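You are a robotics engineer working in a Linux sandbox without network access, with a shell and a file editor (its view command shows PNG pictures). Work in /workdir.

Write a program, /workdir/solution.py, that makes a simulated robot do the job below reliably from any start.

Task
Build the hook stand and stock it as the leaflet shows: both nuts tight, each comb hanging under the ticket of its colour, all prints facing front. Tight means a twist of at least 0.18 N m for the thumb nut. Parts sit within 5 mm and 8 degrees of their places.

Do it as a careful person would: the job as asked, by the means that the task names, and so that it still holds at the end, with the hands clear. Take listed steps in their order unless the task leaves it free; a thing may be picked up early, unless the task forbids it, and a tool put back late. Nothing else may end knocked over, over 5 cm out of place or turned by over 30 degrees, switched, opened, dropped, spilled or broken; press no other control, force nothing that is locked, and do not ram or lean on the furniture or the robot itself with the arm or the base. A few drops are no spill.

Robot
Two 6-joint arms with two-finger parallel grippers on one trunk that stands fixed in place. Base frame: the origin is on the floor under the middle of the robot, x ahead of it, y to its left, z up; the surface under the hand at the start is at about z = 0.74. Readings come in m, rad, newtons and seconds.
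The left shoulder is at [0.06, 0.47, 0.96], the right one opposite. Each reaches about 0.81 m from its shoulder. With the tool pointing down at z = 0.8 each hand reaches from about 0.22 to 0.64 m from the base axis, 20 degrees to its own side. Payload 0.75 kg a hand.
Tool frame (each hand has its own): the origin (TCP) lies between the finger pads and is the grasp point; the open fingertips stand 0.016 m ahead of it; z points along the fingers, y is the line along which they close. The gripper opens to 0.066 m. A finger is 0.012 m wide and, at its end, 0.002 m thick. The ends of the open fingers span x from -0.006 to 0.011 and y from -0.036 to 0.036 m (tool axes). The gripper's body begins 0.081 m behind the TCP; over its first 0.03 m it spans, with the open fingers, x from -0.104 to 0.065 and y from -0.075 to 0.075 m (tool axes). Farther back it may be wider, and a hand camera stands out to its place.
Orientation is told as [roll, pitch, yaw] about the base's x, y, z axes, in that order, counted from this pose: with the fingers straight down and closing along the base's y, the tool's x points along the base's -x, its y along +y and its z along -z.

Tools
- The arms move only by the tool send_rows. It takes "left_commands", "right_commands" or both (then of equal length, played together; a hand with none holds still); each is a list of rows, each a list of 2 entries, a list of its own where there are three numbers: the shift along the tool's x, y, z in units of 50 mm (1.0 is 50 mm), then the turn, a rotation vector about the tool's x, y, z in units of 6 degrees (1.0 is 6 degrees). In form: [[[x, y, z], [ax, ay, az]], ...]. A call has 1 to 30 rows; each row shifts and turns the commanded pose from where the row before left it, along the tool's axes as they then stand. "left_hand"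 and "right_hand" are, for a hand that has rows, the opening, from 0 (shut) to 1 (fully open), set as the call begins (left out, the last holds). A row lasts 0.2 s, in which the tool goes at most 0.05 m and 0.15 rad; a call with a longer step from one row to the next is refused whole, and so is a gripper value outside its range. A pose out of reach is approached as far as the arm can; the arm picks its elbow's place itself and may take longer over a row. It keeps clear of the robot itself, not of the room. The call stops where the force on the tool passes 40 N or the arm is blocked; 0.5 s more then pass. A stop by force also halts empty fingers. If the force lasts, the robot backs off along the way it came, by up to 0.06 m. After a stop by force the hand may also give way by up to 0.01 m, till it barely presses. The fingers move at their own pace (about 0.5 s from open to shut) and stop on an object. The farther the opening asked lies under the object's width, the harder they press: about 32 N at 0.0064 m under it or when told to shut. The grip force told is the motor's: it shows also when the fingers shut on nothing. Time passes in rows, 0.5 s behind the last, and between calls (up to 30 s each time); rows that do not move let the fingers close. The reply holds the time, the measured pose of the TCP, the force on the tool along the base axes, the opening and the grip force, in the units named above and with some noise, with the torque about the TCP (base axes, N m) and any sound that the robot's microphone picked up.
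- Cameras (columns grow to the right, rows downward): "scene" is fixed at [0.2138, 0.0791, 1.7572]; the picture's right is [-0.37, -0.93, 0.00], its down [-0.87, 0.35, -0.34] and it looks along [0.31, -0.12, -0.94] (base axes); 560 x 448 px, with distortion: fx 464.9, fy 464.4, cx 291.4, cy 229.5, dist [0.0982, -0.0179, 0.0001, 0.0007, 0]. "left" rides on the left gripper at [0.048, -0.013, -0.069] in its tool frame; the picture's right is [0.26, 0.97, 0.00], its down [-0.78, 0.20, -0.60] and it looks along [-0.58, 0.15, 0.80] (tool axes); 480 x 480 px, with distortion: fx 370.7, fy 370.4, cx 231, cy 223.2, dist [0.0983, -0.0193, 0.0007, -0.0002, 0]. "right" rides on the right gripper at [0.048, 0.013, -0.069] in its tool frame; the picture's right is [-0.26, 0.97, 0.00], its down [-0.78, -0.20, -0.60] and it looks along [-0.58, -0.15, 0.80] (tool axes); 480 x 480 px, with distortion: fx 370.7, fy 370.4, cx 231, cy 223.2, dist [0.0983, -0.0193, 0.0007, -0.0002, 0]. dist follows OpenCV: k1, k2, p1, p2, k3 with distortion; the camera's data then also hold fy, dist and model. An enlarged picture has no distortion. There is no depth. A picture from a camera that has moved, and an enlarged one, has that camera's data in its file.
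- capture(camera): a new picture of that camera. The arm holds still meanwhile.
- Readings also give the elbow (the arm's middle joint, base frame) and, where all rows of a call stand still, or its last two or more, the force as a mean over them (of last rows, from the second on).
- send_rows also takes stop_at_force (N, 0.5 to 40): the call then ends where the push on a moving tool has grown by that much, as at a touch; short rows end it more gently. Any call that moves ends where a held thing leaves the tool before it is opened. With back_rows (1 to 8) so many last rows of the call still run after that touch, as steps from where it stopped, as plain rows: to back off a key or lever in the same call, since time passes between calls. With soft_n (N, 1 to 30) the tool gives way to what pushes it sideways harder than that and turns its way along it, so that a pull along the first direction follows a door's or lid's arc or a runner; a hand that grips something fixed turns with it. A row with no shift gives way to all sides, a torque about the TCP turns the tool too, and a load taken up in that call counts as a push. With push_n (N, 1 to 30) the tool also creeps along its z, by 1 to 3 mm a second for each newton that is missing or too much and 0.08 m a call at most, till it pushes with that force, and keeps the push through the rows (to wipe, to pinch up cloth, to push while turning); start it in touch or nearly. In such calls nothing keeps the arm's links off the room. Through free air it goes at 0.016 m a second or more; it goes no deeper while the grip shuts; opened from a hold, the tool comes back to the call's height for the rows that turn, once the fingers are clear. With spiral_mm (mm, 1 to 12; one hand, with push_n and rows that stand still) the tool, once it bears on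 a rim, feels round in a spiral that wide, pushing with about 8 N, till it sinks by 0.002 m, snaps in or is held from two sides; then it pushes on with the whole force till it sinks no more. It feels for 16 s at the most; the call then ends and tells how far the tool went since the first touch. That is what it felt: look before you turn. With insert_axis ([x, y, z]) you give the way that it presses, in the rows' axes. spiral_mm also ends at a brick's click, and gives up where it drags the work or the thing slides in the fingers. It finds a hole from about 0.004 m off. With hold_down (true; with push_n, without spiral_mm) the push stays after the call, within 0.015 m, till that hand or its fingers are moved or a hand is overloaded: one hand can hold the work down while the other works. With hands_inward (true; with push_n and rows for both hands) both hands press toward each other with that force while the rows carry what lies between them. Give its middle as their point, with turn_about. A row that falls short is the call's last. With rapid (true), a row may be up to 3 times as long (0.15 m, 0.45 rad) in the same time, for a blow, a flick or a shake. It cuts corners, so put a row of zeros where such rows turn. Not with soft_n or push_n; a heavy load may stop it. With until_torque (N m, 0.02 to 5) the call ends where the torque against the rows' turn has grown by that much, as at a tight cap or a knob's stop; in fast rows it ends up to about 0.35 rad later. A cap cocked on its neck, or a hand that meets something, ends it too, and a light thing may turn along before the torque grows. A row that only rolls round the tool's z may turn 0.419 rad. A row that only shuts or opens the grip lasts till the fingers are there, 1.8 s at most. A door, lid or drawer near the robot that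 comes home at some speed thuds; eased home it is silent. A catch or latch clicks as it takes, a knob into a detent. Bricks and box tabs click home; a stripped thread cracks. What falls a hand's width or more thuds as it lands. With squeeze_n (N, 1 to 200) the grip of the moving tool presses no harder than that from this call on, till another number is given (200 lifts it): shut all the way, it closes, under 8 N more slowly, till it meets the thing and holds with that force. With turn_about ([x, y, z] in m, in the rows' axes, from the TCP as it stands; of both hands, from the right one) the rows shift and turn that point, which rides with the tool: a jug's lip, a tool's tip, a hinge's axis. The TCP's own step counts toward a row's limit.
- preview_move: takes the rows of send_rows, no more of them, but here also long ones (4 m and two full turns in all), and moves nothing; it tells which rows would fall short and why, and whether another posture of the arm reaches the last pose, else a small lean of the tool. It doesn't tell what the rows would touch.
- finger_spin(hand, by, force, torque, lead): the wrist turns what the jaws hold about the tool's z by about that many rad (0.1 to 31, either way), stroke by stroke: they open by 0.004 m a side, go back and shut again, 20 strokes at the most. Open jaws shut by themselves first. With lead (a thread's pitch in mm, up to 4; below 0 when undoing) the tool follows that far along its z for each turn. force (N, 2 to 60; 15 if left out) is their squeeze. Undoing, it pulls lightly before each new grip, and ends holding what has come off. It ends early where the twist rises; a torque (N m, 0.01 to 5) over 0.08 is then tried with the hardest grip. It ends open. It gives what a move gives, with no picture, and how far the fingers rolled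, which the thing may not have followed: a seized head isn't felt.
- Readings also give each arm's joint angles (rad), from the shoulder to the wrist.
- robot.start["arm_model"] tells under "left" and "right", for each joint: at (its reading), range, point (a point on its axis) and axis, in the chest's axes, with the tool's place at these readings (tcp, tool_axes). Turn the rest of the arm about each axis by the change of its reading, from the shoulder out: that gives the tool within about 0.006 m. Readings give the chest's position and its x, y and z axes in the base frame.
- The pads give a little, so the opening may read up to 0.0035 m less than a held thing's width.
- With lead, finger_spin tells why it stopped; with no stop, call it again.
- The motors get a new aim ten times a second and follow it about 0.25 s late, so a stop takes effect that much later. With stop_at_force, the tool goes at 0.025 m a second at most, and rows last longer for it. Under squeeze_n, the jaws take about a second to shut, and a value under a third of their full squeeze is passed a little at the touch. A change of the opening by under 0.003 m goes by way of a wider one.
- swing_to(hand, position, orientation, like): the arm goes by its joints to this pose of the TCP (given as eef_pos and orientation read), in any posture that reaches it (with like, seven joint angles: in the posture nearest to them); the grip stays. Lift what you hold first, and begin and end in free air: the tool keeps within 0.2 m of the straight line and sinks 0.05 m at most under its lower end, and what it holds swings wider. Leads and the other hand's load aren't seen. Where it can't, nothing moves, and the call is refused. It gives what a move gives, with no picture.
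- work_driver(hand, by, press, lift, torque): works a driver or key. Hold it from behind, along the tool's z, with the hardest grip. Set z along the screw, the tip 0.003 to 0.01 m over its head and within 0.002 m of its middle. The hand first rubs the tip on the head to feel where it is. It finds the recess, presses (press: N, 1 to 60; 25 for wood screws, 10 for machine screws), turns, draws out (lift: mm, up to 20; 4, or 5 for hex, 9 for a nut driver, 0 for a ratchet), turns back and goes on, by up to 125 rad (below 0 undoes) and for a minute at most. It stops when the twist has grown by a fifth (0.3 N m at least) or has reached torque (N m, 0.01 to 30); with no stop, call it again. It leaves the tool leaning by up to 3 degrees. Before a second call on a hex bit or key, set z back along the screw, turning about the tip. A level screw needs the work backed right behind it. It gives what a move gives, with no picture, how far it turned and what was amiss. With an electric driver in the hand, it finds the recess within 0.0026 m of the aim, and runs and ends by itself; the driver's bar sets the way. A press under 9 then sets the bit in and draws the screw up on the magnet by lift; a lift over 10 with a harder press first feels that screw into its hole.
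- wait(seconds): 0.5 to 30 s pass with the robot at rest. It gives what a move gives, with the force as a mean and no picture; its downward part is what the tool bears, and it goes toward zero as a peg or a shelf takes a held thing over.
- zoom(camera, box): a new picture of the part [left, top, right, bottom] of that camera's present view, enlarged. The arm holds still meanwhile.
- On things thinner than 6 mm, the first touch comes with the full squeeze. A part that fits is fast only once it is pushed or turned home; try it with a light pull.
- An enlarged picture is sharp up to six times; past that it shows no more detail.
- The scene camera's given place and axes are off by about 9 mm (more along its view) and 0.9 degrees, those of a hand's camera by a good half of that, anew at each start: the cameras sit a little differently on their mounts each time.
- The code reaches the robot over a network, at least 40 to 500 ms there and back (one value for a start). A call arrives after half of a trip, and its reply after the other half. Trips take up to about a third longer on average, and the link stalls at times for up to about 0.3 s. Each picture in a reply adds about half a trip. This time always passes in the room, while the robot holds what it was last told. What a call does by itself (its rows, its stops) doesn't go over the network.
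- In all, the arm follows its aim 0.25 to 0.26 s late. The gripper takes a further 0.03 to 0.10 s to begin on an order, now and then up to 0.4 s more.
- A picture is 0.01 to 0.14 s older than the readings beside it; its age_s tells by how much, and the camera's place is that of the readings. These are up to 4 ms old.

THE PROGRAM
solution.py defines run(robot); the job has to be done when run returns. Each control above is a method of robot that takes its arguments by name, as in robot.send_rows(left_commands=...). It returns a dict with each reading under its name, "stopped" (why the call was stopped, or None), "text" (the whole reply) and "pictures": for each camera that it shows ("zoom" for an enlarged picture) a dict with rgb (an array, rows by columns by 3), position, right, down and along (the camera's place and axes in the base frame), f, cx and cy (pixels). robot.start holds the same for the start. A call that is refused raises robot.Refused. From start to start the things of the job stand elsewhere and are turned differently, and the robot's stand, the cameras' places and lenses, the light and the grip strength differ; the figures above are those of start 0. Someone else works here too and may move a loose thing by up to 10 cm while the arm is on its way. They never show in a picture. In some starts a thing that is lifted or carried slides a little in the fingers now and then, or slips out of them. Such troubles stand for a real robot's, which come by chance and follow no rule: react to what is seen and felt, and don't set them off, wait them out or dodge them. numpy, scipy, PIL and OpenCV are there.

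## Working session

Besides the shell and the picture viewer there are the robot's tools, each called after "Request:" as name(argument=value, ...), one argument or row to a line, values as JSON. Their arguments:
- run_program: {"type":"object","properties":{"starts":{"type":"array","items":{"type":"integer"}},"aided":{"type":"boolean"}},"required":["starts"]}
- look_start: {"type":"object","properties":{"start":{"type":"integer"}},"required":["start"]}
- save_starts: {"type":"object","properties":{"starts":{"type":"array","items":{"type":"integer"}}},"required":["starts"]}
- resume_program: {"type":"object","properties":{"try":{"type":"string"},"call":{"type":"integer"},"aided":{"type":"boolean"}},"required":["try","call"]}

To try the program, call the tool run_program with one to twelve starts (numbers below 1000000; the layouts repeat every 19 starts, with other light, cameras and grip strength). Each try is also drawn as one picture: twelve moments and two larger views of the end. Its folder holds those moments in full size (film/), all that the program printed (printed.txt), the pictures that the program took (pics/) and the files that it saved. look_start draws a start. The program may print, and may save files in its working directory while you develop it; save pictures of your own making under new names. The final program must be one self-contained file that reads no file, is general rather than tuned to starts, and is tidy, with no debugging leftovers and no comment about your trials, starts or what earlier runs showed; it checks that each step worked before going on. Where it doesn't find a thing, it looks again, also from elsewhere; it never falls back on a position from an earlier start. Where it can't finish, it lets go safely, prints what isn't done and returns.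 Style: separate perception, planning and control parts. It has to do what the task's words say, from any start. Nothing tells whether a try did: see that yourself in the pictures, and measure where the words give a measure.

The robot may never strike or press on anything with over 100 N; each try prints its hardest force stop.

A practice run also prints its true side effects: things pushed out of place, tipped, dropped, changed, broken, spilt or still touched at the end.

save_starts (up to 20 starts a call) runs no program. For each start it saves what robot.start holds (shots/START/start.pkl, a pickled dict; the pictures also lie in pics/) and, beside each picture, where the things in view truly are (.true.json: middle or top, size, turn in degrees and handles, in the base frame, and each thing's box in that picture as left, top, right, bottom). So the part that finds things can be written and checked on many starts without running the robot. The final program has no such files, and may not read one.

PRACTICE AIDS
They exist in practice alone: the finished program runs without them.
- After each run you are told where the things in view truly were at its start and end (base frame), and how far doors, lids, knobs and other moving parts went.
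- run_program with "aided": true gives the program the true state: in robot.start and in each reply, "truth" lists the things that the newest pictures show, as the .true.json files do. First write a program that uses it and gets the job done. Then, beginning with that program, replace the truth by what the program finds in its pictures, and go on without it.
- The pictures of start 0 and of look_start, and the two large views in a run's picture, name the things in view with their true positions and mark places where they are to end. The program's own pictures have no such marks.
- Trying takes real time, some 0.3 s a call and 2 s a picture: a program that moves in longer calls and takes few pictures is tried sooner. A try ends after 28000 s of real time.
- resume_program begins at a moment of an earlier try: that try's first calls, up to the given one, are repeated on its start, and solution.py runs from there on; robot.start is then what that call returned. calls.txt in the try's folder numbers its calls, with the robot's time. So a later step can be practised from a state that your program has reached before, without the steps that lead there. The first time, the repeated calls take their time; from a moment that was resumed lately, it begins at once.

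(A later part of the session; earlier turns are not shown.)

```bash
cd /workdir && cat src/c_vision.py
```

```text
# ======================================================================================
# Perception: fitting the shapes' edges to pictures
# ======================================================================================

def camera_pose(picture):
    return trued(pose(picture["position"], np.column_stack([picture["right"], picture["down"], picture["along"]])))


class View:
    """One picture, with the frame of the camera that took it (x right, y down, z along)."""

    def __init__(self, picture, camera):
        self.camera = camera
        self.image = cv2.GaussianBlur(picture["rgb"].astype(np.float32), (0, 0), 0.8)
        self.focal = np.array([picture["f"], picture.get("fy", picture["f"])])
        self.centre = np.array([picture["cx"], picture["cy"]])
        self.radial = np.asarray(picture.get("dist", np.zeros(5)))[:2]
        self.size = np.array(self.image.shape[1::-1])
        self.field = self.flats(np.array([[6.0, 6.0], self.size - 7.0]))

    def stretch(self, flat):
        r2 = np.minimum((flat ** 2).sum(-1, keepdims=True), 3.0)
        return 1 + self.radial[0] * r2 + self.radial[1] * r2 ** 2

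    def pixels(self, flat):
        return flat * self.stretch(flat) * self.focal + self.centre

    def flats(self, pixels):
        flat = bent = (np.asarray(pixels, float) - self.centre) / self.focal
        for _ in range(4):
            flat = bent / self.stretch(flat)
        return flat

    def project(self, points):
        seen = apply(inv(self.camera.world), points)
        return self.pixels(seen[..., :2] / np.maximum(seen[..., 2:], 1e-3))

    def on_level(self, pixels, height):
        """Where the rays through these pixels meet a level plane."""
        T, flat = self.camera.world, self.flats(pixels)
        rays = flat @ T[:3, :2].T + T[:3, 2]
        return T[:3, 3] + rays * (height - T[2, 3]) / rays[..., 2:]

    def inside(self, pixels, margin=0.0):
        return ((pixels >= margin) & (pixels <= self.size - 1 - margin)).all(-1)

    def shows(self, points, margin=0.0):
        return (apply(inv(self.camera.world), points)[..., 2] > 0.02) & self.inside(self.project(points), margin)

    def sample(self, pixels):
        grid = np.ascontiguousarray(pixels, np.float32)
        return cv2.remap(self.image, grid, None, cv2.INTER_LINEAR, borderMode=cv2.BORDER_REPLICATE)


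class Caster:
    """Tells, for rays of one camera, how far they get and which colour they should meet."""

    def __init__(self, camera_pose, things):
        to_camera = inv(camera_pose)
        planes, colours, hulls = [], [], []
        for thing in things:
            T, shape = to_camera @ thing.world, thing.shape
            normals = shape.planes[..., :3] @ T[:3, :3].T
            planes.append(np.concatenate([normals, (shape.planes[..., 3] - normals @ T[:3, 3])[..., None]], -1))
            colours.append(shape.colours)
            hulls.append(apply(T, shape.hulls))
        self.planes = np.concatenate(planes).astype(np.float32)
        rise = self.planes[..., :3] @ to_camera[:3, 2]
        self.colours = np.concatenate(colours) * (0.58 + 0.42 * np.clip(rise, -0.4, 1))[..., None]
        hulls = np.concatenate(hulls)
        flat = hulls[..., :2] / np.maximum(hulls[..., 2:], 1e-4)
        self.low, self.high = flat.min(1), flat.max(1)
        self.low[(hulls[..., 2] < 1e-3).any(1)], self.high[(hulls[..., 2] < 1e-3).any(1)] = -9, 9
        self.low[(hulls[..., 2] < 1e-3).all(1)] = 99

    def cast(self, flat):
        depth, colour = np.full(len(flat), 9.0), np.tile(ROOM_GREY, (len(flat), 1))
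        if not len(flat):
            return depth, colour
        near = np.nonzero((self.low < flat.max(0)).all(1) & (self.high > flat.min(0)).all(1))[0]
        low, high, x, y = self.low[near], self.high[near], flat[:, :1], flat[:, 1:]
        ray, solid = np.nonzero((x > low[:, 0]) & (x < high[:, 0]) & (y > low[:, 1]) & (y < high[:, 1]))
        solid = near[solid]
        planes, aim = self.planes[solid], flat[ray].astype(np.float32)
        slope = planes[..., 0] * aim[:, :1] + planes[..., 1] * aim[:, 1:] + planes[..., 2]
        slope[slope == 0] = 1e-9
        reach = -planes[..., 3] / slope
        entries = np.where(slope < 0, reach, -np.inf)
        face, entry = entries.argmax(1), entries.max(1)
        hit = np.nonzero((entry < np.where(slope > 0, reach, np.inf).min(1)) & (entry > 2 * MM))[0]
        hit = hit[np.argsort(-entry[hit])]
        depth[ray[hit]], colour[ray[hit]] = entry[hit], self.colours[solid[hit], face[hit]]
        return depth, colour


class Edges:
    """Points along the edges of one thing that should show in one view, and what the picture has near them."""
    CANDIDATES = 4

    def __init__(self, view, thing, caster, spacing, limit):
        self.view, self.thing = view, thing
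        shape, T = thing.shape, inv(view.camera.world) @ thing.world
        edge, fraction = self.spread(view, shape, T, spacing)
        start, end = shape.corners[shape.ends[edge, 0]], shape.corners[shape.ends[edge, 1]]
        points = start + (end - start) * fraction[:, None]
        seen = apply(T, points)
        ahead = seen + unit(end - start) @ T[:3, :3].T * 1e-4
        flat = seen[:, :2] / seen[:, 2:]
        along = unit(view.pixels(ahead[:, :2] / ahead[:, 2:]) - view.pixels(flat))
        across = along[:, ::-1] * [1, -1]
        step = across * 1.3 / view.focal
        depth, colour = caster.cast(np.vstack([flat - step, flat + step, flat - step / 20, flat + step / 20]))
        depth, colour = depth.reshape(4, -1), colour.reshape(4, -1, 3)
        painted = shape.paint[edge].any(1)
        colour[0, painted] = shape.paint[edge[painted]]
        contrast = (colour[1] - colour[0]) / (colour[1] + colour[0] + 30).mean(1, keepdims=True)
        strength = np.linalg.norm(contrast, axis=1)
        sharp = painted | (np.abs(colour[3] - colour[2]).max(1) > 3)
        clear = (depth[2:].max(0) > seen[:, 2] - 0.4 * MM) & (depth[:2].min(0) > seen[:, 2] - 8 * MM)
        keep = np.nonzero(clear & sharp & (strength > 0.07))[0]
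        if len(keep) > limit:
            keep = keep[np.linspace(0, len(keep) - 1, limit).astype(int)]
        self.edge, self.fraction, self.points = edge[keep], fraction[keep], points[keep]
        self.pixels, self.across, self.along = view.pixels(flat[keep]), across[keep], along[keep]
        self.contrast, self.strength = unit(contrast[keep]), strength[keep]
        self.scale = view.focal[0] / seen[keep, 2]
        repeats = np.minimum(np.bincount(self.edge, minlength=1)[self.edge], 12)
        self.variance = 0.5 ** 2 + repeats * (0.07 * MM * self.scale) ** 2
        self.reach = self.response = self.offsets = self.weights = None

    @staticmethod
    def spread(view, shape, T, spacing):
        """Even steps in the picture along the edges that face the camera."""
        ends = apply(T, shape.corners)[shape.ends]
        facing = np.einsum("efk,ek->ef", shape.normals @ T[:3, :3].T, ends[:, 0]) < 0
        edge = np.nonzero(np.where(shape.outline_only, facing[:, 0] != facing[:, 1], facing.any(1)))[0]
        start, run = ends[edge, 0], ends[edge, 1] - ends[edge, 0]
        (left, top), (right, bottom) = view.field
        walls = np.array([[1, 0, -left], [-1, 0, right], [0, 1, -top], [0, -1, bottom], [0, 0, 1]])
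        offset, slope = start @ walls.T - [0, 0, 0, 0, 0.02], run @ walls.T + 1e-12
        first = np.maximum(np.where(slope > 0, -offset / slope, 0).max(1), 0)
        last = np.minimum(np.where(slope < 0, -offset / slope, 1).min(1), 1)
        shown = last > first
        edge, start, run, first, last = edge[shown], start[shown], run[shown], first[shown], last[shown]
        a, b = start + run * first[:, None], start + run * last[:, None]
        length = np.linalg.norm(a[:, :2] / a[:, 2:] - b[:, :2] / b[:, 2:], axis=1) * view.focal[0]
        count = np.where(length > 2.5, np.maximum(length // spacing, 1), 0).astype(int)
        which = np.repeat(np.arange(len(edge)), count)
        share = (np.arange(len(which)) - np.repeat(np.cumsum(count) - count, count) + 0.5) / count[which]
        share = share * a[which, 2] / (share * a[which, 2] + (1 - share) * b[which, 2])
        return edge[which], first[which] + share * (last - first)[which]

    def __len__(self):
        return len(self.points)

    def scan(self, reach):
        """How much the picture looks like the expected edge, at each pixel across it (0 to 1)."""
        self.reach = reach = int(np.ceil(reach)) + 1
        steps = np.arange(-reach - 1, reach + 2.0)
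        line = self.pixels[:, None] + steps[:, None] * self.across[:, None]
        profile = sum(self.view.sample(line + k * self.along[:, None]) for k in (-1.5, 0, 1.5)) / 3
        change = profile[:, 2:] - profile[:, :-2]
        match = np.einsum("nsk,nk->ns", change, self.contrast)
        agreement = np.maximum(match, 0) / (np.linalg.norm(change, axis=2) + 1e-3)
        rise = np.maximum(match, 0) * self.view.inside(line[:, 1:-1], 1)
        level = (profile[:, 2:] + profile[:, :-2]).mean(2) + 30
        relative = rise * agreement / level / np.minimum(0.05 + 0.25 * self.strength, 0.16)[:, None]
        self.response = relative ** 2 / (relative ** 2 + 0.6)
        before, middle, after = rise[:, :-2], rise[:, 1:-1], rise[:, 2:]
        peaks = np.where((middle > before) & (middle >= after), self.response[:, 1:-1], 0)
        best = np.argsort(-peaks, axis=1)[:, :self.CANDIDATES]
        before, middle, after = (np.take_along_axis(side, best, 1) for side in (before, middle, after))
        self.weights = np.take_along_axis(peaks, best, 1)
        self.offsets = best + 1 - reach + np.clip((after - before) / (4 * middle - 2 * (before + after) + 1e-6), -1, 1)

    def moved(self):
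        """How far across its edge each point lies now from where the picture was scanned."""
        return ((self.view.project(apply(self.thing.world, self.points)) - self.pixels) * self.across).sum(1)

    def gradient(self, frame, pivot):
        """Pixels across the edges for each unit of a twist of this frame, in the axes of its pivot."""
        sign = (frame in self.thing.chain()) - (frame in self.view.camera.chain())
        if not sign:
            return None
        T, points = self.view.camera.world, apply(self.thing.world, self.points)
        seen = (points - T[:3, 3]) @ T[:3, :3]
        flat = seen[:, :2] / seen[:, 2:]
        pull = np.column_stack([self.across, -(self.across * flat).sum(1)]) @ T[:3, :3].T
        pull *= sign * self.view.focal[0] * self.view.stretch(flat) / seen[:, 2:]
        axes = frame.world @ pivot
        return np.hstack([pull @ axes[:3, :3], cross(points - axes[:3, 3], pull) @ axes[:3, :3]])

    def matches(self, moved, tolerance):
        """For each point: the pixels to its likeliest edge in the picture, and the trust in that."""
        errors = self.offsets - moved[:, None]
        trust = self.weights / (1 + (errors / np.reshape(tolerance, (-1, 1))) ** 2) ** 2
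        best = trust.argmax(1)[:, None]
        return np.take_along_axis(errors, best, 1)[:, 0], np.take_along_axis(trust, best, 1)[:, 0]


Doubt = namedtuple("Doubt", "sizes pivot")


def doubt(shift_mm, turn_deg, pivot=np.eye(4)):
    """Standard deviations of a frame's place, along and about the axes of a pivot that is fixed in it."""
    return Doubt(np.concatenate([np.broadcast_to(shift_mm, 3) * MM, np.broadcast_to(turn_deg, 3) * DEG]), pivot)


class Fit:
    """Moves the free frames, each within its doubt, till the edges of the things lie on those in the views.

    Edges whose place in a view hangs on one of the pending frames are left out.
    """

    def __init__(self, views, subjects, scenery, free, pending=(), limit=250):
        self.views, self.subjects, self.scenery, self.limit = views, subjects, scenery, limit
        self.frames, self.pending = list(free), set(pending)
        self.doubts = np.concatenate([unsure.sizes for unsure in free.values()])
        self.pivots = [unsure.pivot for unsure in free.values()]
        self.priors = self.state()
        self.edges, self.normal, self.seen = [], np.eye(len(self.doubts)), {}

    def state(self):
        return [frame.local.copy() for frame in self.frames]

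    def restore(self, state):
        for frame, local in zip(self.frames, state):
            frame.local = local.copy()

    def sample(self):
        self.edges = []
        for view in self.views:
            things = [thing for thing in self.subjects if self.matters(view, thing)]
            if things:
                caster = Caster(view.camera.world, [thing for thing in self.scenery if self.in_sight(view, thing)])
                self.edges += [Edges(view, thing, caster, 6, self.limit) for thing in things]
        self.edges = [edges for edges in self.edges if len(edges) >= 3]
        return bool(self.edges)

    def matters(self, view, thing):
        between = set(thing.chain()) ^ set(view.camera.chain())
        return not between & self.pending and not between.isdisjoint(self.frames) and self.in_sight(view, thing)

    @staticmethod
    def in_sight(view, thing):
        corners = apply(inv(view.camera.world) @ thing.world, thing.shape.bounds)
        low, high = view.field
        flat, depth = corners[:, :2], corners[:, 2:]
        return (depth > 0).any() and (flat > low * depth).any(0).all() and (flat < high * depth).any(0).all()

    def jacobian(self, edges):
        """Pixels across the edges for each standard deviation of each free frame."""
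        result = np.zeros((len(edges), len(self.doubts)))
        for i, (frame, pivot) in enumerate(zip(self.frames, self.pivots)):
            gradient = edges.gradient(frame, pivot)
            if gradient is not None:
                result[:, 6 * i:6 * i + 6] = gradient
        return result * self.doubts

    def step(self, change):
        for frame, pivot, twist in zip(self.frames, self.pivots, (change * self.doubts).reshape(-1, 6)):
            frame.local = trued(frame.local @ pivot @ pose(twist[:3], rot(twist[3:])) @ inv(pivot))

    def drift(self):
        moves = [inv(prior @ pivot) @ frame.local @ pivot
                 for prior, frame, pivot in zip(self.priors, self.frames, self.pivots)]
        return np.concatenate([twist_between(np.eye(4), move) for move in moves]) / self.doubts

    def search(self, keep):
        """The best few changes from a coarse search, two principal directions at a time."""
        jacobian = np.vstack([self.jacobian(edges) for edges in self.edges])
        power, axes = np.linalg.eigh(jacobian.T @ jacobian / len(jacobian))
        sizes, axes = np.sqrt(np.maximum(power[::-1], 1e-12)), axes[:, ::-1]
        reach = int(min(3.0 * np.percentile(np.linalg.norm(jacobian, axis=1), 85) + 4, 200))
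        for edges in self.edges:
            edges.scan(reach)
        thin = slice(None, None, 1 + len(jacobian) // 350)
        response = np.vstack([edges.response for edges in self.edges])[thin].astype(np.float32)
        effect = (jacobian @ axes)[thin].astype(np.float32)
        rows = np.arange(len(response)) * (response.shape[1] + 2)
        beam = np.zeros((1, len(sizes)))
        for first in range(0, 6, 2):
            if sizes[first] < 1.0:
                break
            slack = max(1.2, 0.6 * np.linalg.norm(sizes[first + 2:]), sizes[first] / 12)
            table = cv2.dilate(response, np.ones((1, 2 * int(slack) + 1), np.uint8))
            table = cv2.GaussianBlur(table, (0, 1), slack / 2)
            table = np.pad(table - 0.6 * table.mean(1, keepdims=True), ((0, 0), (1, 1)))
            counts = [int(min(3 * sizes[k] / slack, 30)) for k in (first, first + 1)]
            grid = np.array(list(itertools.product(*(np.linspace(-3, 3, 2 * n + 1) * (n > 0) for n in counts))))
            trials = np.repeat(beam, len(grid), 0)
            trials[:, first:first + 2] = np.tile(grid, (len(beam), 1))
            columns = trials[:, :first + 2].astype(np.float32) @ effect[:, :first + 2].T + reach + 2.5
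            scores = table.ravel()[rows + np.clip(columns, 0, table.shape[1] - 1).astype(np.int32)].mean(1)
            scores -= 0.004 * (trials ** 2).sum(1)
            beam = []
            while len(beam) < keep + 2 and scores.max() > -9:
                beam.append(trials[scores.argmax()])
                scores[np.linalg.norm((trials - beam[-1]) * sizes, axis=1) < 2 * slack] = -99
            beam = np.array(beam)
        return beam[:keep] @ axes.T

    def refine(self, tolerances):
        """Gauss-Newton steps with ever stricter matches; gives the share of edge points that were found."""
        if not self.sample():
            return 0.0
        for edges in self.edges:
            edges.scan(2 * tolerances[0] + 2)
        jacobians = [self.jacobian(edges) for edges in self.edges]
        for tolerance in tolerances:
            self.normal, pull = np.eye(len(self.doubts)), -self.drift()
            for edges, jacobian in zip(self.edges, jacobians):
                errors, trust = edges.matches(edges.moved(), np.hypot(tolerance, 0.2 * MM * edges.scale))
                weighted = jacobian.T * trust / (edges.variance + (tolerance / 3) ** 2)
                self.normal += weighted @ jacobian
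                pull += weighted @ errors
            self.step(np.linalg.solve(self.normal, pull))
        return self.support()

    def solve(self, tries=3):
        if not self.sample():
            return self
        start, results = self.state(), []
        for change in self.search(tries) if tries else [0.0]:
            self.restore(start)
            self.step(change)
            support = self.refine((5, 4, 3, 2, 1.5))
            results.append((support - 0.003 * (self.drift() ** 2).sum(), self.state()))
            if support > 0.75:
                break
        self.restore(max(results, key=lambda result: result[0])[1])
        self.refine((2.5, 1.5, 1.2, 1.0))
        return self

    def chosen(self, thing, view):
        return [edges for edges in self.edges if thing in (None, edges.thing) and view in (None, edges.view)]

    def support(self, thing=None, view=None):
        """Share of the edge points (of one thing, in one view) that lie on a fitting edge in the pictures."""
        trust = [edges.matches(edges.moved(), np.hypot(2.5, 0.5 * MM * edges.scale))[1]
                 for edges in self.chosen(thing, view)]
        return float(np.minimum(np.concatenate(trust) * 1.4, 1).mean()) if trust else 0.0

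    def count(self, thing=None, view=None):
        return sum(map(len, self.chosen(thing, view)))

    def foresee(self):
        """What these views would tell if their edges showed as they should."""
        self.sample()
        information = np.zeros_like(self.normal)
        for edges in self.edges:
            jacobian = self.jacobian(edges)
            information += (jacobian.T * np.minimum(edges.strength, 0.6) / (edges.variance + 1)) @ jacobian
        return information

    def spread(self, thing, other, point):
        """Standard deviations of the place of a point of one thing against another (base axes)."""
        effect = np.zeros((6, len(self.doubts)))
        for i, (frame, pivot) in enumerate(zip(self.frames, self.pivots)):
            T = frame.world @ pivot
            block = np.kron(np.eye(2), T[:3, :3])
            block[:3, 3:] = cross(T[:3, :3].T, apply(thing.world, point) - T[:3, 3]).T
            effect[:, 6 * i:6 * i + 6] = block * ((frame in thing.chain()) - (frame in other.chain()))
        effect *= self.doubts
        return np.sqrt(np.diag(effect @ np.linalg.solve(self.normal, effect.T)))


def fit_in_turn(views, subjects, scenery, free, order):
    """Finds some of the free frames one after the other, and then fits them all together."""
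    together = Fit(views, subjects, scenery, free)
    for i, frame in enumerate(order):
        Fit(views, subjects, scenery, {frame: free[frame]}, order[i + 1:]).solve()
    together.refine((3, 2, 1.5, 1.2, 1.0))
    return together


# ======================================================================================
# Perception: finding a thing by its colour and outline
# ======================================================================================

def tones(rgb):
    """Colours as a complex number whose angle is the hue and whose size is the depth of the colour."""
    red, green, blue = np.moveaxis(np.log(np.asarray(rgb, np.float32) + 12), -1, 0)
    return (red - green) / 2 ** 0.5 + 1j * (red + green - 2 * blue) / 6 ** 0.5


def colour_gain(view, scenery):
    """What the picture's channels must be multiplied by to show the known things in their own colours."""
    grid = np.stack(np.meshgrid(*(np.linspace(3, size - 4, 30) for size in view.size)), -1)
    _, expected = Caster(view.camera.world, scenery).cast(view.flats(grid.reshape(-1, 2)))
    known = (expected.mean(1) > 70) & (expected != ROOM_GREY).any(1)
    seen = view.sample(grid).reshape(-1, 3)[known] + 1
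    return np.median(expected[known] / seen, 0) if known.sum() > 20 else np.ones(3)


def likeness(rgb, colour):
    """From -1 to 1: whether each pixel has this colour rather than another of the kit or the table."""
    seen, own, light = tones(rgb), tones(colour), np.mean(rgb, -1)
    if abs(own) < 0.1:
        return np.clip(np.minimum((0.13 - np.abs(seen)) / 0.04, (light - 140) / 20), -1, 1)
    rival = np.min([np.abs(np.angle(seen / tones(paint))) for paint in PALETTE if paint != colour], 0)
    least = min(0.5 if abs(np.angle(own / tones(WOOD))) < 0.9 else 0.17, 0.6 * abs(own))
    tests = (rival - np.abs(np.angle(seen / own))) / 0.1, (np.abs(seen) - least) / 0.05, (light - 25) / 10
    return np.clip(np.min(tests, 0), -1, 1)


def silhouette(view, placed, corner=(0, 0), size=None, scale=1.0):
    """A mask of where these (shape, pose) pairs lie in a window of the view."""
    mask = np.zeros(tuple(view.size if size is None else size)[::-1], np.uint8)
    to_camera = inv(view.camera.world)
    for shape, T in placed:
        hulls = apply(to_camera @ T, shape.hulls)
        for hull in hulls[(hulls[..., 2] > 0.02).all(1)]:
            outline = (view.pixels(hull[:, :2] / hull[:, 2:]) * scale - corner).clip(-4000, 4000)
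            cv2.fillConvexPoly(mask, cv2.convexHull(np.int32(outline * 16)), 1, shift=4)
    return mask


def sightings(view, evidence, shape, lies, ground, count=4):
    """The likeliest poses of a shape that lies on the ground in one of these ways."""
    _, _, boxes, middles = cv2.connectedComponentsWithStats(np.uint8(cv2.blur(evidence, (3, 3)) > 0.3))
    found = []
    for blob in 1 + np.argsort(-boxes[1:, 4])[:4]:
        spot = view.on_level(middles[blob], TABLE_HEIGHT + 10 * MM)
        pixels = shape.radius * view.focal[0] / apply(inv(view.camera.world), spot)[2]
        if boxes[blob, 2:4].max() < 0.25 * pixels:
            continue
        scale = min(1.0, 50 / pixels)
        half, middle = int(pixels * scale * 1.5) + 6, np.round(middles[blob] * scale).astype(int)
        small = cv2.resize(evidence, None, fx=scale, fy=scale, interpolation=cv2.INTER_AREA)
        window = np.pad(small, 2 * half + 2)[middle[1] + 2:, middle[0] + 2:][:4 * half, :4 * half] + 0.15
        for lie, yaw in itertools.product(lies, range(0, 360, 4 if shape.radius > 0.1 else 12)):
            T = pose((*spot[:2], ground(spot)), about_z(yaw * DEG)) @ lie
            mask = silhouette(view, [(shape, T)], middle - half, (2 * half, 2 * half), scale)
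            _, score, _, best = cv2.minMaxLoc(cv2.matchTemplate(window, np.float32(mask), cv2.TM_CCORR))
            there = view.on_level(middles[blob] + (np.array(best) - half) / scale, spot[2])
            if score > 0.2 * mask.sum() > 0:
                found.append((score ** 2 / mask.sum() / scale ** 2, shifted(T, there - spot)))
    chosen = []
    for _, T in sorted(found, key=lambda entry: -entry[0]):
        gaps = [gap_between(T, other) for other in chosen]
        if len(chosen) < count and all(shift > 0.02 or turn > 0.3 for shift, turn in gaps):
            chosen.append(T)
    return chosen
```

```bash
cd /workdir && cat src/d_eyes.py src/f_arm.py
```

```text
# ======================================================================================
# Perception: keeping the world up to date with the robot's cameras
# ======================================================================================

class Eyes:
    """Takes pictures and measures from them where the kit, its parts and the hands are."""
    SEEN, FIELD = 0.4, 0.13

    def __init__(self, robot, world, arms):
        self.robot, self.world, self.arms = robot, world, arms
        pictures = robot.start["pictures"]
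        self.scene_camera = Frame("scene camera", camera_pose(pictures["scene"]))
        self.lenses = {arm: View(pictures[arm.side], arm.camera) for arm in arms}
        self.lenses[None] = View(pictures["scene"], self.scene_camera)

    def scenery(self):
        return self.world.things() + [frame for arm in self.arms for frame in arm.body]

    def take(self, arm, reply):
        picture = next(iter(reply["pictures"].values()))
        if arm:
            arm.read_picture(picture)
        return View(picture, self.lenses[arm].camera)

    def capture(self, arm=None):
        """A whole picture of a hand's camera, or of the scene camera."""
        return self.take(arm, self.robot.capture(camera=arm.side if arm else "scene"))

    def box(self, arm, point, field):
        """The part of a camera's picture that shows a field of this width round a point."""
        lens = self.lenses[arm]
        depth = max(apply(inv(lens.camera.world), point)[2], 0.02)
        half = np.clip(field / depth * lens.focal[0] / lens.size[1], 1 / 6, 1) * lens.size / 2
        middle = np.clip(lens.project(point), half, lens.size - half)
        return np.concatenate([middle - half, middle + half])

    def zooms(self, arm, points, field):
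        """Enlarged pictures that together show those of the points which the camera can see."""
        views = []
        for point in points:
            if self.lenses[arm].shows(point) and not any(view.shows(point, 60) for view in views):
                box = np.round(self.box(arm, point, field)).astype(int).tolist()
                views.append(self.take(arm, self.robot.zoom(camera=arm.side if arm else "scene", box=box)))
        return views

    def foreseen(self, arm, points):
        """Views, without pictures, like those that enlarging these points would give."""
        lens, views = self.lenses[arm], []
        for point in points:
            if lens.shows(point) and not any(view.shows(point, 60) for view in views):
                box, view = self.box(arm, point, self.FIELD), copy.copy(lens)
                times = lens.size[0] / (box[2] - box[0])
                view.focal, view.centre = lens.focal * times, (lens.centre - box[:2]) * times
                view.field = lens.flats(box.reshape(2, 2))
                views.append(view)
        return views

    def doubt_of(self, part, scale=1.0):
        """How far a part may be from where it was last known: in the fingers, in a place, or lying loose."""
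        if part.place is None:
            return doubt(np.multiply((1.5, 0.5, 1.5), scale), (1.2, 2.0 * scale, 1.2), inv(part.local) @ pose(PINCH))
        if part.place.depth:
            return doubt(0.7 * scale, 1.5 * scale, pose(part.tips.mean(0)))
        level = inv(part.world) @ pose(apply(part.world, part.shape.balance))
        shift = 2.5 * scale
        turn = 15 if part.kind == "nut" else shift * MM / part.shape.radius / DEG
        if tilt_of(part.world) < 3 * DEG:
            return doubt((shift, shift, 0.2), (0.1, 0.1, turn), level)
        return doubt((shift, shift, 2.5), (5, 5, 1.5 * turn), level)

    def measure(self, views, focus=(), scale=1.0):
        """Fits the hands that took these views and the parts in focus to all that stands firm."""
        world = self.world
        arms = [arm for arm in self.arms if any(view.camera is arm.camera for view in views)]
        firm = [part for part in world.parts if part.place and (part.place.depth or part is world.base)]
        firm = [part for part in firm if any(Fit.in_sight(view, part) for view in views)]
        loose = [part for part in focus if part not in firm or scale > 1]
        free = {part: self.doubt_of(part, 0.4 if part is world.base else 1.0) for part in firm}
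        free.update({arm.hand: arm.calibration.uncertainty(arm.joints) for arm in arms})
        free.update({part: self.doubt_of(part, scale) for part in loose})
        if not free:
            raise Trouble("nothing known is in sight")
        order = [world.base] * (world.base in firm and world.base not in loose) + [arm.hand for arm in arms] + loose
        before = {frame: frame.local for frame in free}
        fit = fit_in_turn(views, world.mats + list(dict.fromkeys(firm + loose)), self.scenery(), free, order)
        fit.seen = {part: fit.support(part) for part in {*focus, *firm}}
        for arm in arms:
            self.learn(arm, fit, [view for view in views if view.camera is arm.camera])
        for part in fit.seen:
            if not (part in focus or part is world.base) or fit.seen[part] < self.SEEN:
                part.local = before[part]
        return fit

    def learn(self, arm, fit, views):
        support = max(fit.support(view=view) for view in views)
        if support > 0.3:
            sure = fit.spread(arm.hand, self.world.table, np.zeros(3)) < Calibration.NOISE * 1.5
            arm.calibration.learn(arm.joints, arm.hand.world, support > 0.45 and sure.all())
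        arm.place_frames()

    def sight(self, views, part, others=()):
        """Measures a part, more widely if it is not where it should be; tells whether it was seen."""
        for scale in (1.0, 3.5):
            fit = self.measure(views, [part, *others] if scale == 1 else [part], scale)
            if fit.seen[part] >= self.SEEN:
                return True
        return False

    def calibrate(self, arm, looks):
        """Finds the camera's place on the hand from the open fingers, then the arm's errors from each look."""
        views = [view for view, _ in looks]
        fit = Fit(views, arm.fingers, arm.fingers, {arm.camera: doubt(3.3, 0.4)}).solve()
        now, supports = arm.joints, []
        for view, arm.joints in looks:
            arm.place_frames()
            supports.append(self.measure([view]).support(view=view))
        arm.joints = now
        arm.place_frames()
        return fit.support() > 0.3 and np.median(supports) > 0.45

    def find_kit(self):
        """Finds the two grey mats on the wooden table, and sets the scene camera right by them."""
        view, world, cell = self.capture(), self.world, 5 * MM
        ground = np.stack(np.meshgrid(np.arange(0, 1.1, cell), np.arange(-0.9, 0.9, cell), TABLE_HEIGHT), -1)[:, :, 0]
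        colours = view.sample(view.project(ground))
        warmth = tones(colours).imag + 0.35 * np.log(colours.mean(-1) + 12)
        around = np.stack(np.meshgrid(np.arange(-0.17, 0.27, cell), np.arange(-0.5, 0.5, cell)), -1)
        best = []
        for yaw in range(-12, 13, 3):
            x, y = np.moveaxis(around @ about_z(yaw * DEG)[:2, :2] / MM, -1, 0)
            outside = np.min([np.max([MAT_X[0] - x, x - MAT_X[1], low - y, y - high], 0) for low, high in MATS_Y], 0)
            pattern = (outside > 0) * (outside < 30) * 2.0 - (outside <= 0)
            scores = cv2.matchTemplate(np.float32(warmth), np.float32(pattern), cv2.TM_CCOEFF)
            _, score, _, (column, row) = cv2.minMaxLoc(scores)
            best.append((score, pose(ground[row, column] - [*around[0, 0], 0], about_z(yaw * DEG))))
        world.table.local = max(best, key=lambda entry: entry[0])[1]
        for kind in KINDS:
            for part, place in zip(world.of_kind(kind), world.holders(kind)):
                world.put(part, place)
        subjects = world.things()[1:]
        free = {world.table: doubt((8, 8, 0.01), (0.01, 0.01, 1.5)), self.scene_camera: doubt((6, 6, 9), 0.7)}
        if Fit([view], subjects, self.scenery(), free).solve().support() < self.SEEN:
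            raise Trouble("the kit's mats were not found")
        views = self.overview()
        Fit(views, subjects, self.scenery(), {self.scene_camera: doubt(4, 0.3)}).solve()
        return views

    def overview(self):
        """Enlarged pictures of the whole work place."""
        spots = apply(self.world.table.world, np.array([(40, 330, 20), (40, -10, 0), (30, -340, 20)]) * MM)
        return [view for spot in spots for view in self.zooms(None, [spot], 0.52)]

    def colour_shares(self, views, part, colours):
        """For each colour, how many pixels of the part's place show it, and how many pixels that place has."""
        pixels = []
        for view in views:
            rows, columns = np.nonzero(cv2.erode(silhouette(view, [(part.shape, part.world)]), np.ones((3, 3))))
            spots = np.column_stack([columns, rows])[::1 + len(rows) // 300]
            if len(spots):
                own, scene = (Caster(view.camera.world, things).cast(view.flats(spots))[0]
                              for things in ([part], self.scenery()))
                spots = spots[(own < 8) & (own < scene + MM)]
                pixels.append(view.image[spots[:, 1], spots[:, 0]] * colour_gain(view, self.scenery()))
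        pixels = np.vstack([np.zeros((0, 3)), *pixels])
        return np.array([(likeness(pixels, colour) > 0).sum() for colour in colours]), len(pixels)

    def check_holders(self, views):
        """Sorts out which colour stands in which holder, and which holders are empty."""
        world = self.world
        for kind in ("comb", "ticket"):
            parts = world.of_kind(kind)
            places = [part.place for part in parts]
            counts = [self.colour_shares(views, part, COLOURS.values()) for part in parts]
            shares = np.array([count / (total + 10) for count, total in counts])
            order = max(itertools.permutations(range(len(parts))), key=lambda row: shares[row, range(len(row))].sum())
            for part, index in zip(parts, order):
                world.put(part, places[index])
        for part in world.parts:
            if part.place:
                fit = Fit(views, [part], self.scenery(), {part: self.doubt_of(part)}).solve()
                if fit.count() > 10 and fit.support() < self.SEEN:
                    world.lose(part)
                else:
                    fit.restore(fit.priors)

    def search(self, views, part):
        """Looks for a part wherever it may lie in these views; tells how well the best find fits them."""
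        world, found = self.world, [(0.0, None)]
        world.lose(part)
        maps = [self.evidence(view, part) for view in views]
        for lies in ([part.lies[:1]] if part is world.base else [part.lies[:1], part.lies[1:]]):
            poses = [T for view, evidence in zip(views, maps)
                     for T in sightings(view, evidence, part.shape, lies, world.ground)]
            for T in poses:
                world.lay(part, T)
                fit = Fit(views, [part], self.scenery(), {part: self.doubt_of(part, 2.0)}).solve()
                if fit.count() > 10 and fit.support() > self.SEEN:
                    (count,), total = self.colour_shares(views, part, [part.shape.colour])
                    found += [(fit.support() * min(1.0, 0.5 + count / total), part.world)] if count > 0.2 * total else []
            world.lose(part)
            if part.kind != "hook" and max(score for score, _ in found) > 0.7:
                break
        score, T = max(found, key=lambda entry: entry[0])
        if score:
            world.lay(part, T)
        return score

    def evidence(self, view, part):
        """Where the picture has the part's colour on the table without a known thing to account for it."""
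        world = self.world
        evidence = likeness(view.image * colour_gain(view, self.scenery()), part.shape.colour)
        known = [thing for thing in self.scenery() if thing is not world.table and thing not in world.mats]
        alike = [thing for thing in known if likeness(thing.shape.colour, part.shape.colour) > 0]
        hidden = silhouette(view, [(thing.shape, thing.world) for thing in known]) > 0
        evidence[hidden] = np.maximum(evidence[hidden], -0.15)
        evidence[cv2.dilate(silhouette(view, [(thing.shape, thing.world) for thing in alike]), np.ones((5, 5))) > 0] = -0.3
        pixels = np.stack(np.meshgrid(*map(np.arange, view.size)), -1)
        x, y, _ = np.moveaxis(apply(inv(world.table.world), view.on_level(pixels, TABLE_HEIGHT + 10 * MM)) / MM, -1, 0)
        evidence[(x < TABLE_FRONT - 10) | (x > 265) | (y < TABLE_END - 5) | (y > 530)] = -0.3
        return np.float32(evidence)


# ======================================================================================
# Control: the arms
# ======================================================================================

class Links:
    """Kinematics of an arm with waist, shoulder, elbow and a wrist whose three axes meet."""

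    def __init__(self, model, chest):
        self.used = [i for i, (low, high) in enumerate(model["range"]) if high > low]
        points, axes, angles = (np.array(model[key])[self.used] for key in ("point", "axis", "at"))
        self.signs = np.where([True, False, False, True, False, True], np.sign(axes[0, 2]), 1.0)
        self.limits = np.array(model["range"])[self.used]
        self.shoulder = points[1] + chest
        upper = points[2] - points[1]
        self.upper, self.fore = np.linalg.norm(upper), np.linalg.norm(points[4] - points[2])
        self.hand = np.linalg.norm(model["tcp"] - points[4])
        self.crook = np.arctan2(upper @ about_z(angles[0] * self.signs[0])[:, 0], upper[2]) - angles[1]

    def chain(self, joints):
        """Poses of the upper arm, the forearm and the tool."""
        waist = about_z(joints[0])
        upper, fore = waist @ about_y(joints[1] + self.crook), waist @ about_y(joints[1] + joints[2])
        tool = fore @ about_z(joints[3]) @ about_y(joints[4]) @ about_z(joints[5])
        elbow = self.shoulder + upper[:, 2] * self.upper
        tcp = elbow + fore[:, 2] * self.fore + tool[:, 2] * self.hand
        return pose(self.shoulder, upper), pose(elbow, fore), pose(tcp, tool)

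    def tool(self, joints):
        return self.chain(joints)[2]

    def jacobian(self, joints):
        upper, fore, tool = self.chain(joints)
        axes = np.array([UP, upper[:3, 1], fore[:3, 1], fore[:3, 2], fore[:3, :3] @ about_z(joints[3])[:, 1], tool[:3, 2]])
        levers = [tool[:3, 3] - self.shoulder] * 2 + [tool[:3, 3] - fore[:3, 3]] + [tool[:3, 2] * self.hand] * 3
        return np.hstack([cross(axes, np.array(levers)), axes]).T

    def joints_for(self, T):
        """The postures with the elbow up and the wrist bent down; the arm is straight if a pose is too far."""
        x, y, z = np.moveaxis(T[..., :3, 3] - T[..., :3, 2] * self.hand - self.shoulder, -1, 0)
        cosine = (x * x + y * y + z * z - self.upper ** 2 - self.fore ** 2) / (2 * self.upper * self.fore)
        waist, bend = np.arctan2(y, x), np.arccos(np.clip(cosine, -1, 1))
        lean = (np.arctan2(np.hypot(x, y), z)
                - np.arctan2(self.fore * np.sin(bend), self.upper + self.fore * np.cos(bend)))
        cw, sw, cp, sp = (f(angle)[..., None] for angle in (waist, lean + bend) for f in (np.cos, np.sin))
        outward, sideways = cw * T[..., 0, :3] + sw * T[..., 1, :3], cw * T[..., 1, :3] - sw * T[..., 0, :3]
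        across, along = cp * outward - sp * T[..., 2, :3], sp * outward + cp * T[..., 2, :3]
        return np.stack([waist, lean - self.crook, bend + self.crook, np.arctan2(sideways[..., 2], across[..., 2]),
                         np.arccos(np.clip(along[..., 2], -1, 1)), np.arctan2(along[..., 1], -along[..., 0])], -1)

    def strain(self, joints):
        """0 for an easy posture, 1 where the arm is as stretched or a joint as far turned as may be used."""
        margins = np.minimum(joints - self.limits[:, 0], self.limits[:, 1] - joints).min(-1)
        return np.max([(1.0 - joints[..., 2] + self.crook) / 0.6, (0.6 - joints[..., 4]) / 0.35,
                       (0.4 - margins) / 0.3, (np.abs(joints[..., 3]) - 1.3) / 0.8, 0 * margins], 0)


class Calibration:
    """Where the tool truly is for a reading: joint offsets, sag and the arm's place, learnt from pictures."""
    NOISE = doubt(0.8, 0.15).sizes

    def __init__(self, links):
        self.links = links
        self.values = np.zeros(19)
        root = doubt((12, 12, 3), (0.3, 0.3, 0.7)).sizes
        self.covariance = np.diag(np.concatenate([[0.025] * 6, [0.02] * 4, root, [0.4 * DEG] * 3]) ** 2)
        self.last, self.rest = np.full(6, 9.0), np.zeros(6)

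    def loads(self, joints):
        """What the offsets and the weight of the outer arm add to each joint, for each of their values."""
        drop = self.links.jacobian(joints)[2]
        return np.hstack([np.eye(6), np.diag(-drop / [1, 0.5, 0.3, 0.2, 0.2, 1])[:, 1:5]])

    def offsets(self, joints):
        nearness = np.exp(-np.sum((joints - self.last) ** 2) / 0.3)
        return self.loads(joints) @ self.values[:10] + self.rest * nearness

    def mounts(self):
        shoulder = pose(self.links.shoulder)
        return twisted(shoulder, self.values[10:16]) @ inv(shoulder), pose(rotation=rot(self.values[16:]))

    def chain(self, joints):
        (root, tip), (upper, fore, tool) = self.mounts(), self.links.chain(joints + self.offsets(joints))
        return root @ upper, root @ fore, root @ tool @ tip

    def tool(self, joints):
        return self.chain(joints)[2]

    def true_joints(self, T):
        root, tip = self.mounts()
        return self.links.joints_for(inv(root) @ T @ inv(tip))

    def joints_for(self, T):
        """What the joints read when the tool is truly at this pose."""
        joints = true = self.true_joints(T)
        for _ in range(2):
            joints = true - self.offsets(joints)
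        return joints

    def effects(self, joints):
        T, root = self.tool(joints), np.eye(6)
        root[:3, 3:] = cross(np.eye(3), T[:3, 3] - self.links.shoulder).T
        return np.hstack([self.links.jacobian(joints) @ self.loads(joints), root, np.eye(6)[:, 3:] @ T[:3, :3]])

    def uncertainty(self, joints):
        """The doubt of the tool's place at a posture."""
        effects = np.kron(np.eye(2), self.tool(joints)[:3, :3].T) @ self.effects(joints)
        return Doubt(np.sqrt(np.diag(effects @ self.covariance @ effects.T) + 2 * self.NOISE ** 2), np.eye(4))

    def learn(self, joints, seen, trusted):
        """Takes in the tool's place as seen; only a well seen place in a new posture teaches the whole model."""
        self.rest = np.zeros(6)
        if trusted and np.abs(joints - self.last).max() > 0.08:
            effects = self.effects(joints)
            gain = self.covariance @ effects.T @ np.linalg.inv(
                effects @ self.covariance @ effects.T + np.diag(self.NOISE ** 2))
            self.values += gain @ twist_between(self.tool(joints), seen)
            self.covariance -= gain @ effects @ self.covariance
        self.last = joints.copy()
        self.rest = wrap(self.true_joints(seen) - joints - self.offsets(joints))


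class Arm:
    """One arm with its gripper and camera. Its frames tell where they truly are.

    The joints stop short of their command by their friction. So the command carries a lead in the direction in
    which each joint last turned, and the lag that was left after the last move.
    """
    SLACK = np.array([2.0, 15, 4, 2, 2, 2]) * 1e-3
    FULL_WIDTH = 0.066
    STILL = [[0.0, 0.0, 0.0], [0.0, 0.0, 0.0]]

    def __init__(self, robot, side):
        self.robot, self.side, self.sign = robot, side, 1 if side == "left" else -1
        self.links = Links(robot.start["arm_model"][side], np.array(robot.start["chest position"]))
        self.calibration = Calibration(self.links)
        self.hand = Frame(f"{side} hand", np.eye(4), None, SHAPES[f"{side} hand"])
        self.fingers = [Frame(name, np.eye(4), self.hand, SHAPES[name]) for name in ("first finger", "second finger")]
        self.limbs = [Frame(name, np.eye(4), None, SHAPES[name]) for name in ("upper arm", "forearm")]
        self.held = self.joints = self.width = self.reply = None
        self.read(robot.start)
        self.command, self.lead, self.lag = self.joints.copy(), np.zeros(6), np.zeros(6)
        self.told_mount = inv(self.links.tool(self.joints)) @ camera_pose(robot.start["pictures"][side])
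        self.camera = Frame(f"{side} camera", self.told_mount, self.hand)

    @property
    def body(self):
        return self.limbs + [self.hand] + self.fingers

    def strain(self, T):
        return self.links.strain(self.calibration.true_joints(T))

    def read(self, reply):
        """Takes the joint angles from a reply, made finer by the tool's pose that it tells."""
        roll, pitch, yaw = reply[f"{self.side}_orientation"]
        told = pose(reply[f"{self.side}_eef_pos"], about_z(yaw) @ about_y(pitch) @ rot([roll, 0, 0]) @ about_y(np.pi))
        self.width, self.reply = reply[f"{self.side}_width"], reply
        self.match(np.array(reply[f"{self.side}_joint angles"])[self.links.used] * self.links.signs, told, 8.0)

    def read_picture(self, picture):
        """Joints creep while they wait; a picture tells where they have got to."""
        self.match(self.joints, camera_pose(picture) @ inv(self.told_mount), 2.0)

    def match(self, joints, told, weight):
        weights = np.repeat([weight, 1.0], 3)
        jacobian = self.links.jacobian(joints) * weights[:, None]
        error = twist_between(self.links.tool(joints), told) * weights
        self.joints = joints + np.linalg.solve(jacobian.T @ jacobian + 0.003 * weight * np.eye(6), jacobian.T @ error)
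        self.place_frames()

    def place_frames(self):
        self.limbs[0].local, self.limbs[1].local, self.hand.local = self.calibration.chain(self.joints)
        for finger, sign in zip(self.fingers, (1, -1)):
            finger.local = pose((0, sign * self.width / 2, 0))

    def rows_to(self, aim, pace=1.0):
        """Rows that take the motors' command straight to these joint angles."""
        poses = [self.links.tool(joints) for joints in np.linspace(self.command, aim, 9)]
        shift, turn = np.max([gap_between(a, b) for a, b in zip(poses, poses[1:])], 0) * 8
        count = int(max(shift / 0.044, turn / 0.135) / pace) + 1
        poses = [self.links.tool(joints) for joints in np.linspace(self.command, aim, count + 1)]
        self.command = np.array(aim)
        steps = [inv(a) @ b for a, b in zip(poses, poses[1:])]
        return [[(step[:3, 3] / 0.05).tolist(), (rotvec(step[:3, :3]) / (6 * DEG)).tolist()] for step in steps]

    def send(self, rows, width=None, **options):
        if width is not None:
            options[f"{self.side}_hand"] = float(np.clip(width / self.FULL_WIDTH, 0, 1))
        for first in range(0, len(rows), 30):
            self.read(self.robot.send_rows(**{f"{self.side}_commands": rows[first:first + 30]}, **options))
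            if self.reply["stopped"]:
                self.forget_command()
                raise Trouble(f"the {self.side} arm was stopped: {self.reply['stopped']}")
        self.lag = self.command - self.joints - self.lead

    def forget_command(self):
        self.command, self.lead, self.lag = self.joints.copy(), np.zeros(6), np.zeros(6)

    def set_width(self, width):
        lag = self.lag
        self.send([self.STILL], width)
        self.lag = lag

    def lead_for(self, change):
        """Joints that turn back must first take up the slack of their friction; gives what that adds."""
        before, self.lead = self.lead, np.where(np.abs(change) > 5e-4, np.sign(change) * self.SLACK, self.lead)
        return self.lead - before

    def rows_along(self, path, pace):
        rows, last, lag = [], self.joints, self.lag
        for joints in path:
            if np.abs(self.lead_for(joints - last)).max() > 0.01 and np.abs(joints - last).max() > 0.01:
                rows += self.rows_to(last + lag + self.lead)
            lag = lag * np.exp(-np.sum((joints - last) ** 2))
            rows += self.rows_to(joints + lag + self.lead, pace)
            last = joints
        return rows

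    def follow(self, path, pace=1.0, width=None):
        """Goes through these postures."""
        rows = self.rows_along(path, pace)
        self.send(rows + [self.STILL] * (len(rows) > 4), width)

    def line(self, *poses):
        """Postures along straight lines from the hand's place through these poses."""
        path, last = [], self.hand.world
        for T in poses:
            twist = twist_between(last, T)
            count = int(max(np.linalg.norm(twist[:3]) / 0.02, np.linalg.norm(twist[3:]) / 0.1)) + 1
            path += [self.calibration.joints_for(twisted(last, twist * k / count)) for k in range(1, count + 1)]
            last = T
        path = np.array(path)
        if self.links.strain(path).max() > 1.5 or np.abs(np.diff([self.joints, *path], axis=0)).max() > 0.8:
            raise Trouble(f"the {self.side} arm cannot go straight there")
        return path

    def step_to(self, T, point=PINCH, lean=0.5 * DEG):
        """A short move that puts a point of the hand right and leaves a slight lean as it is."""
        now = self.hand.world
        turn = twist_between(now, T)[3:]
        rotation = rot(turn * (np.linalg.norm(turn) > lean)) @ now[:3, :3]
        self.follow(self.line(pose(apply(T, point) - rotation @ point, rotation)), 0.5)

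    def ease(self, lag):
        """Takes back the push that has built up since the command had this lag."""
        self.send(self.rows_to(self.joints + self.lead + lag))


def steer(aims):
    """Sends each arm's command toward its pose in one call; what the arms fall short by is left as a pull."""
    rows = {}
    for arm, T in aims.items():
        joints = arm.calibration.joints_for(T)
        arm.lead_for(joints - (arm.command - arm.lead - arm.lag))
        rows[arm] = arm.rows_to(joints + arm.lead + arm.lag, 0.15)
    count = max(map(len, rows.values()))
    reply = arm.robot.send_rows(**{f"{arm.side}_commands": own + [arm.STILL] * (count - len(own))
                                   for arm, own in rows.items()})
    for arm in aims:
        arm.read(reply)
        if reply["stopped"]:
            arm.forget_command()
    return not reply["stopped"]
```

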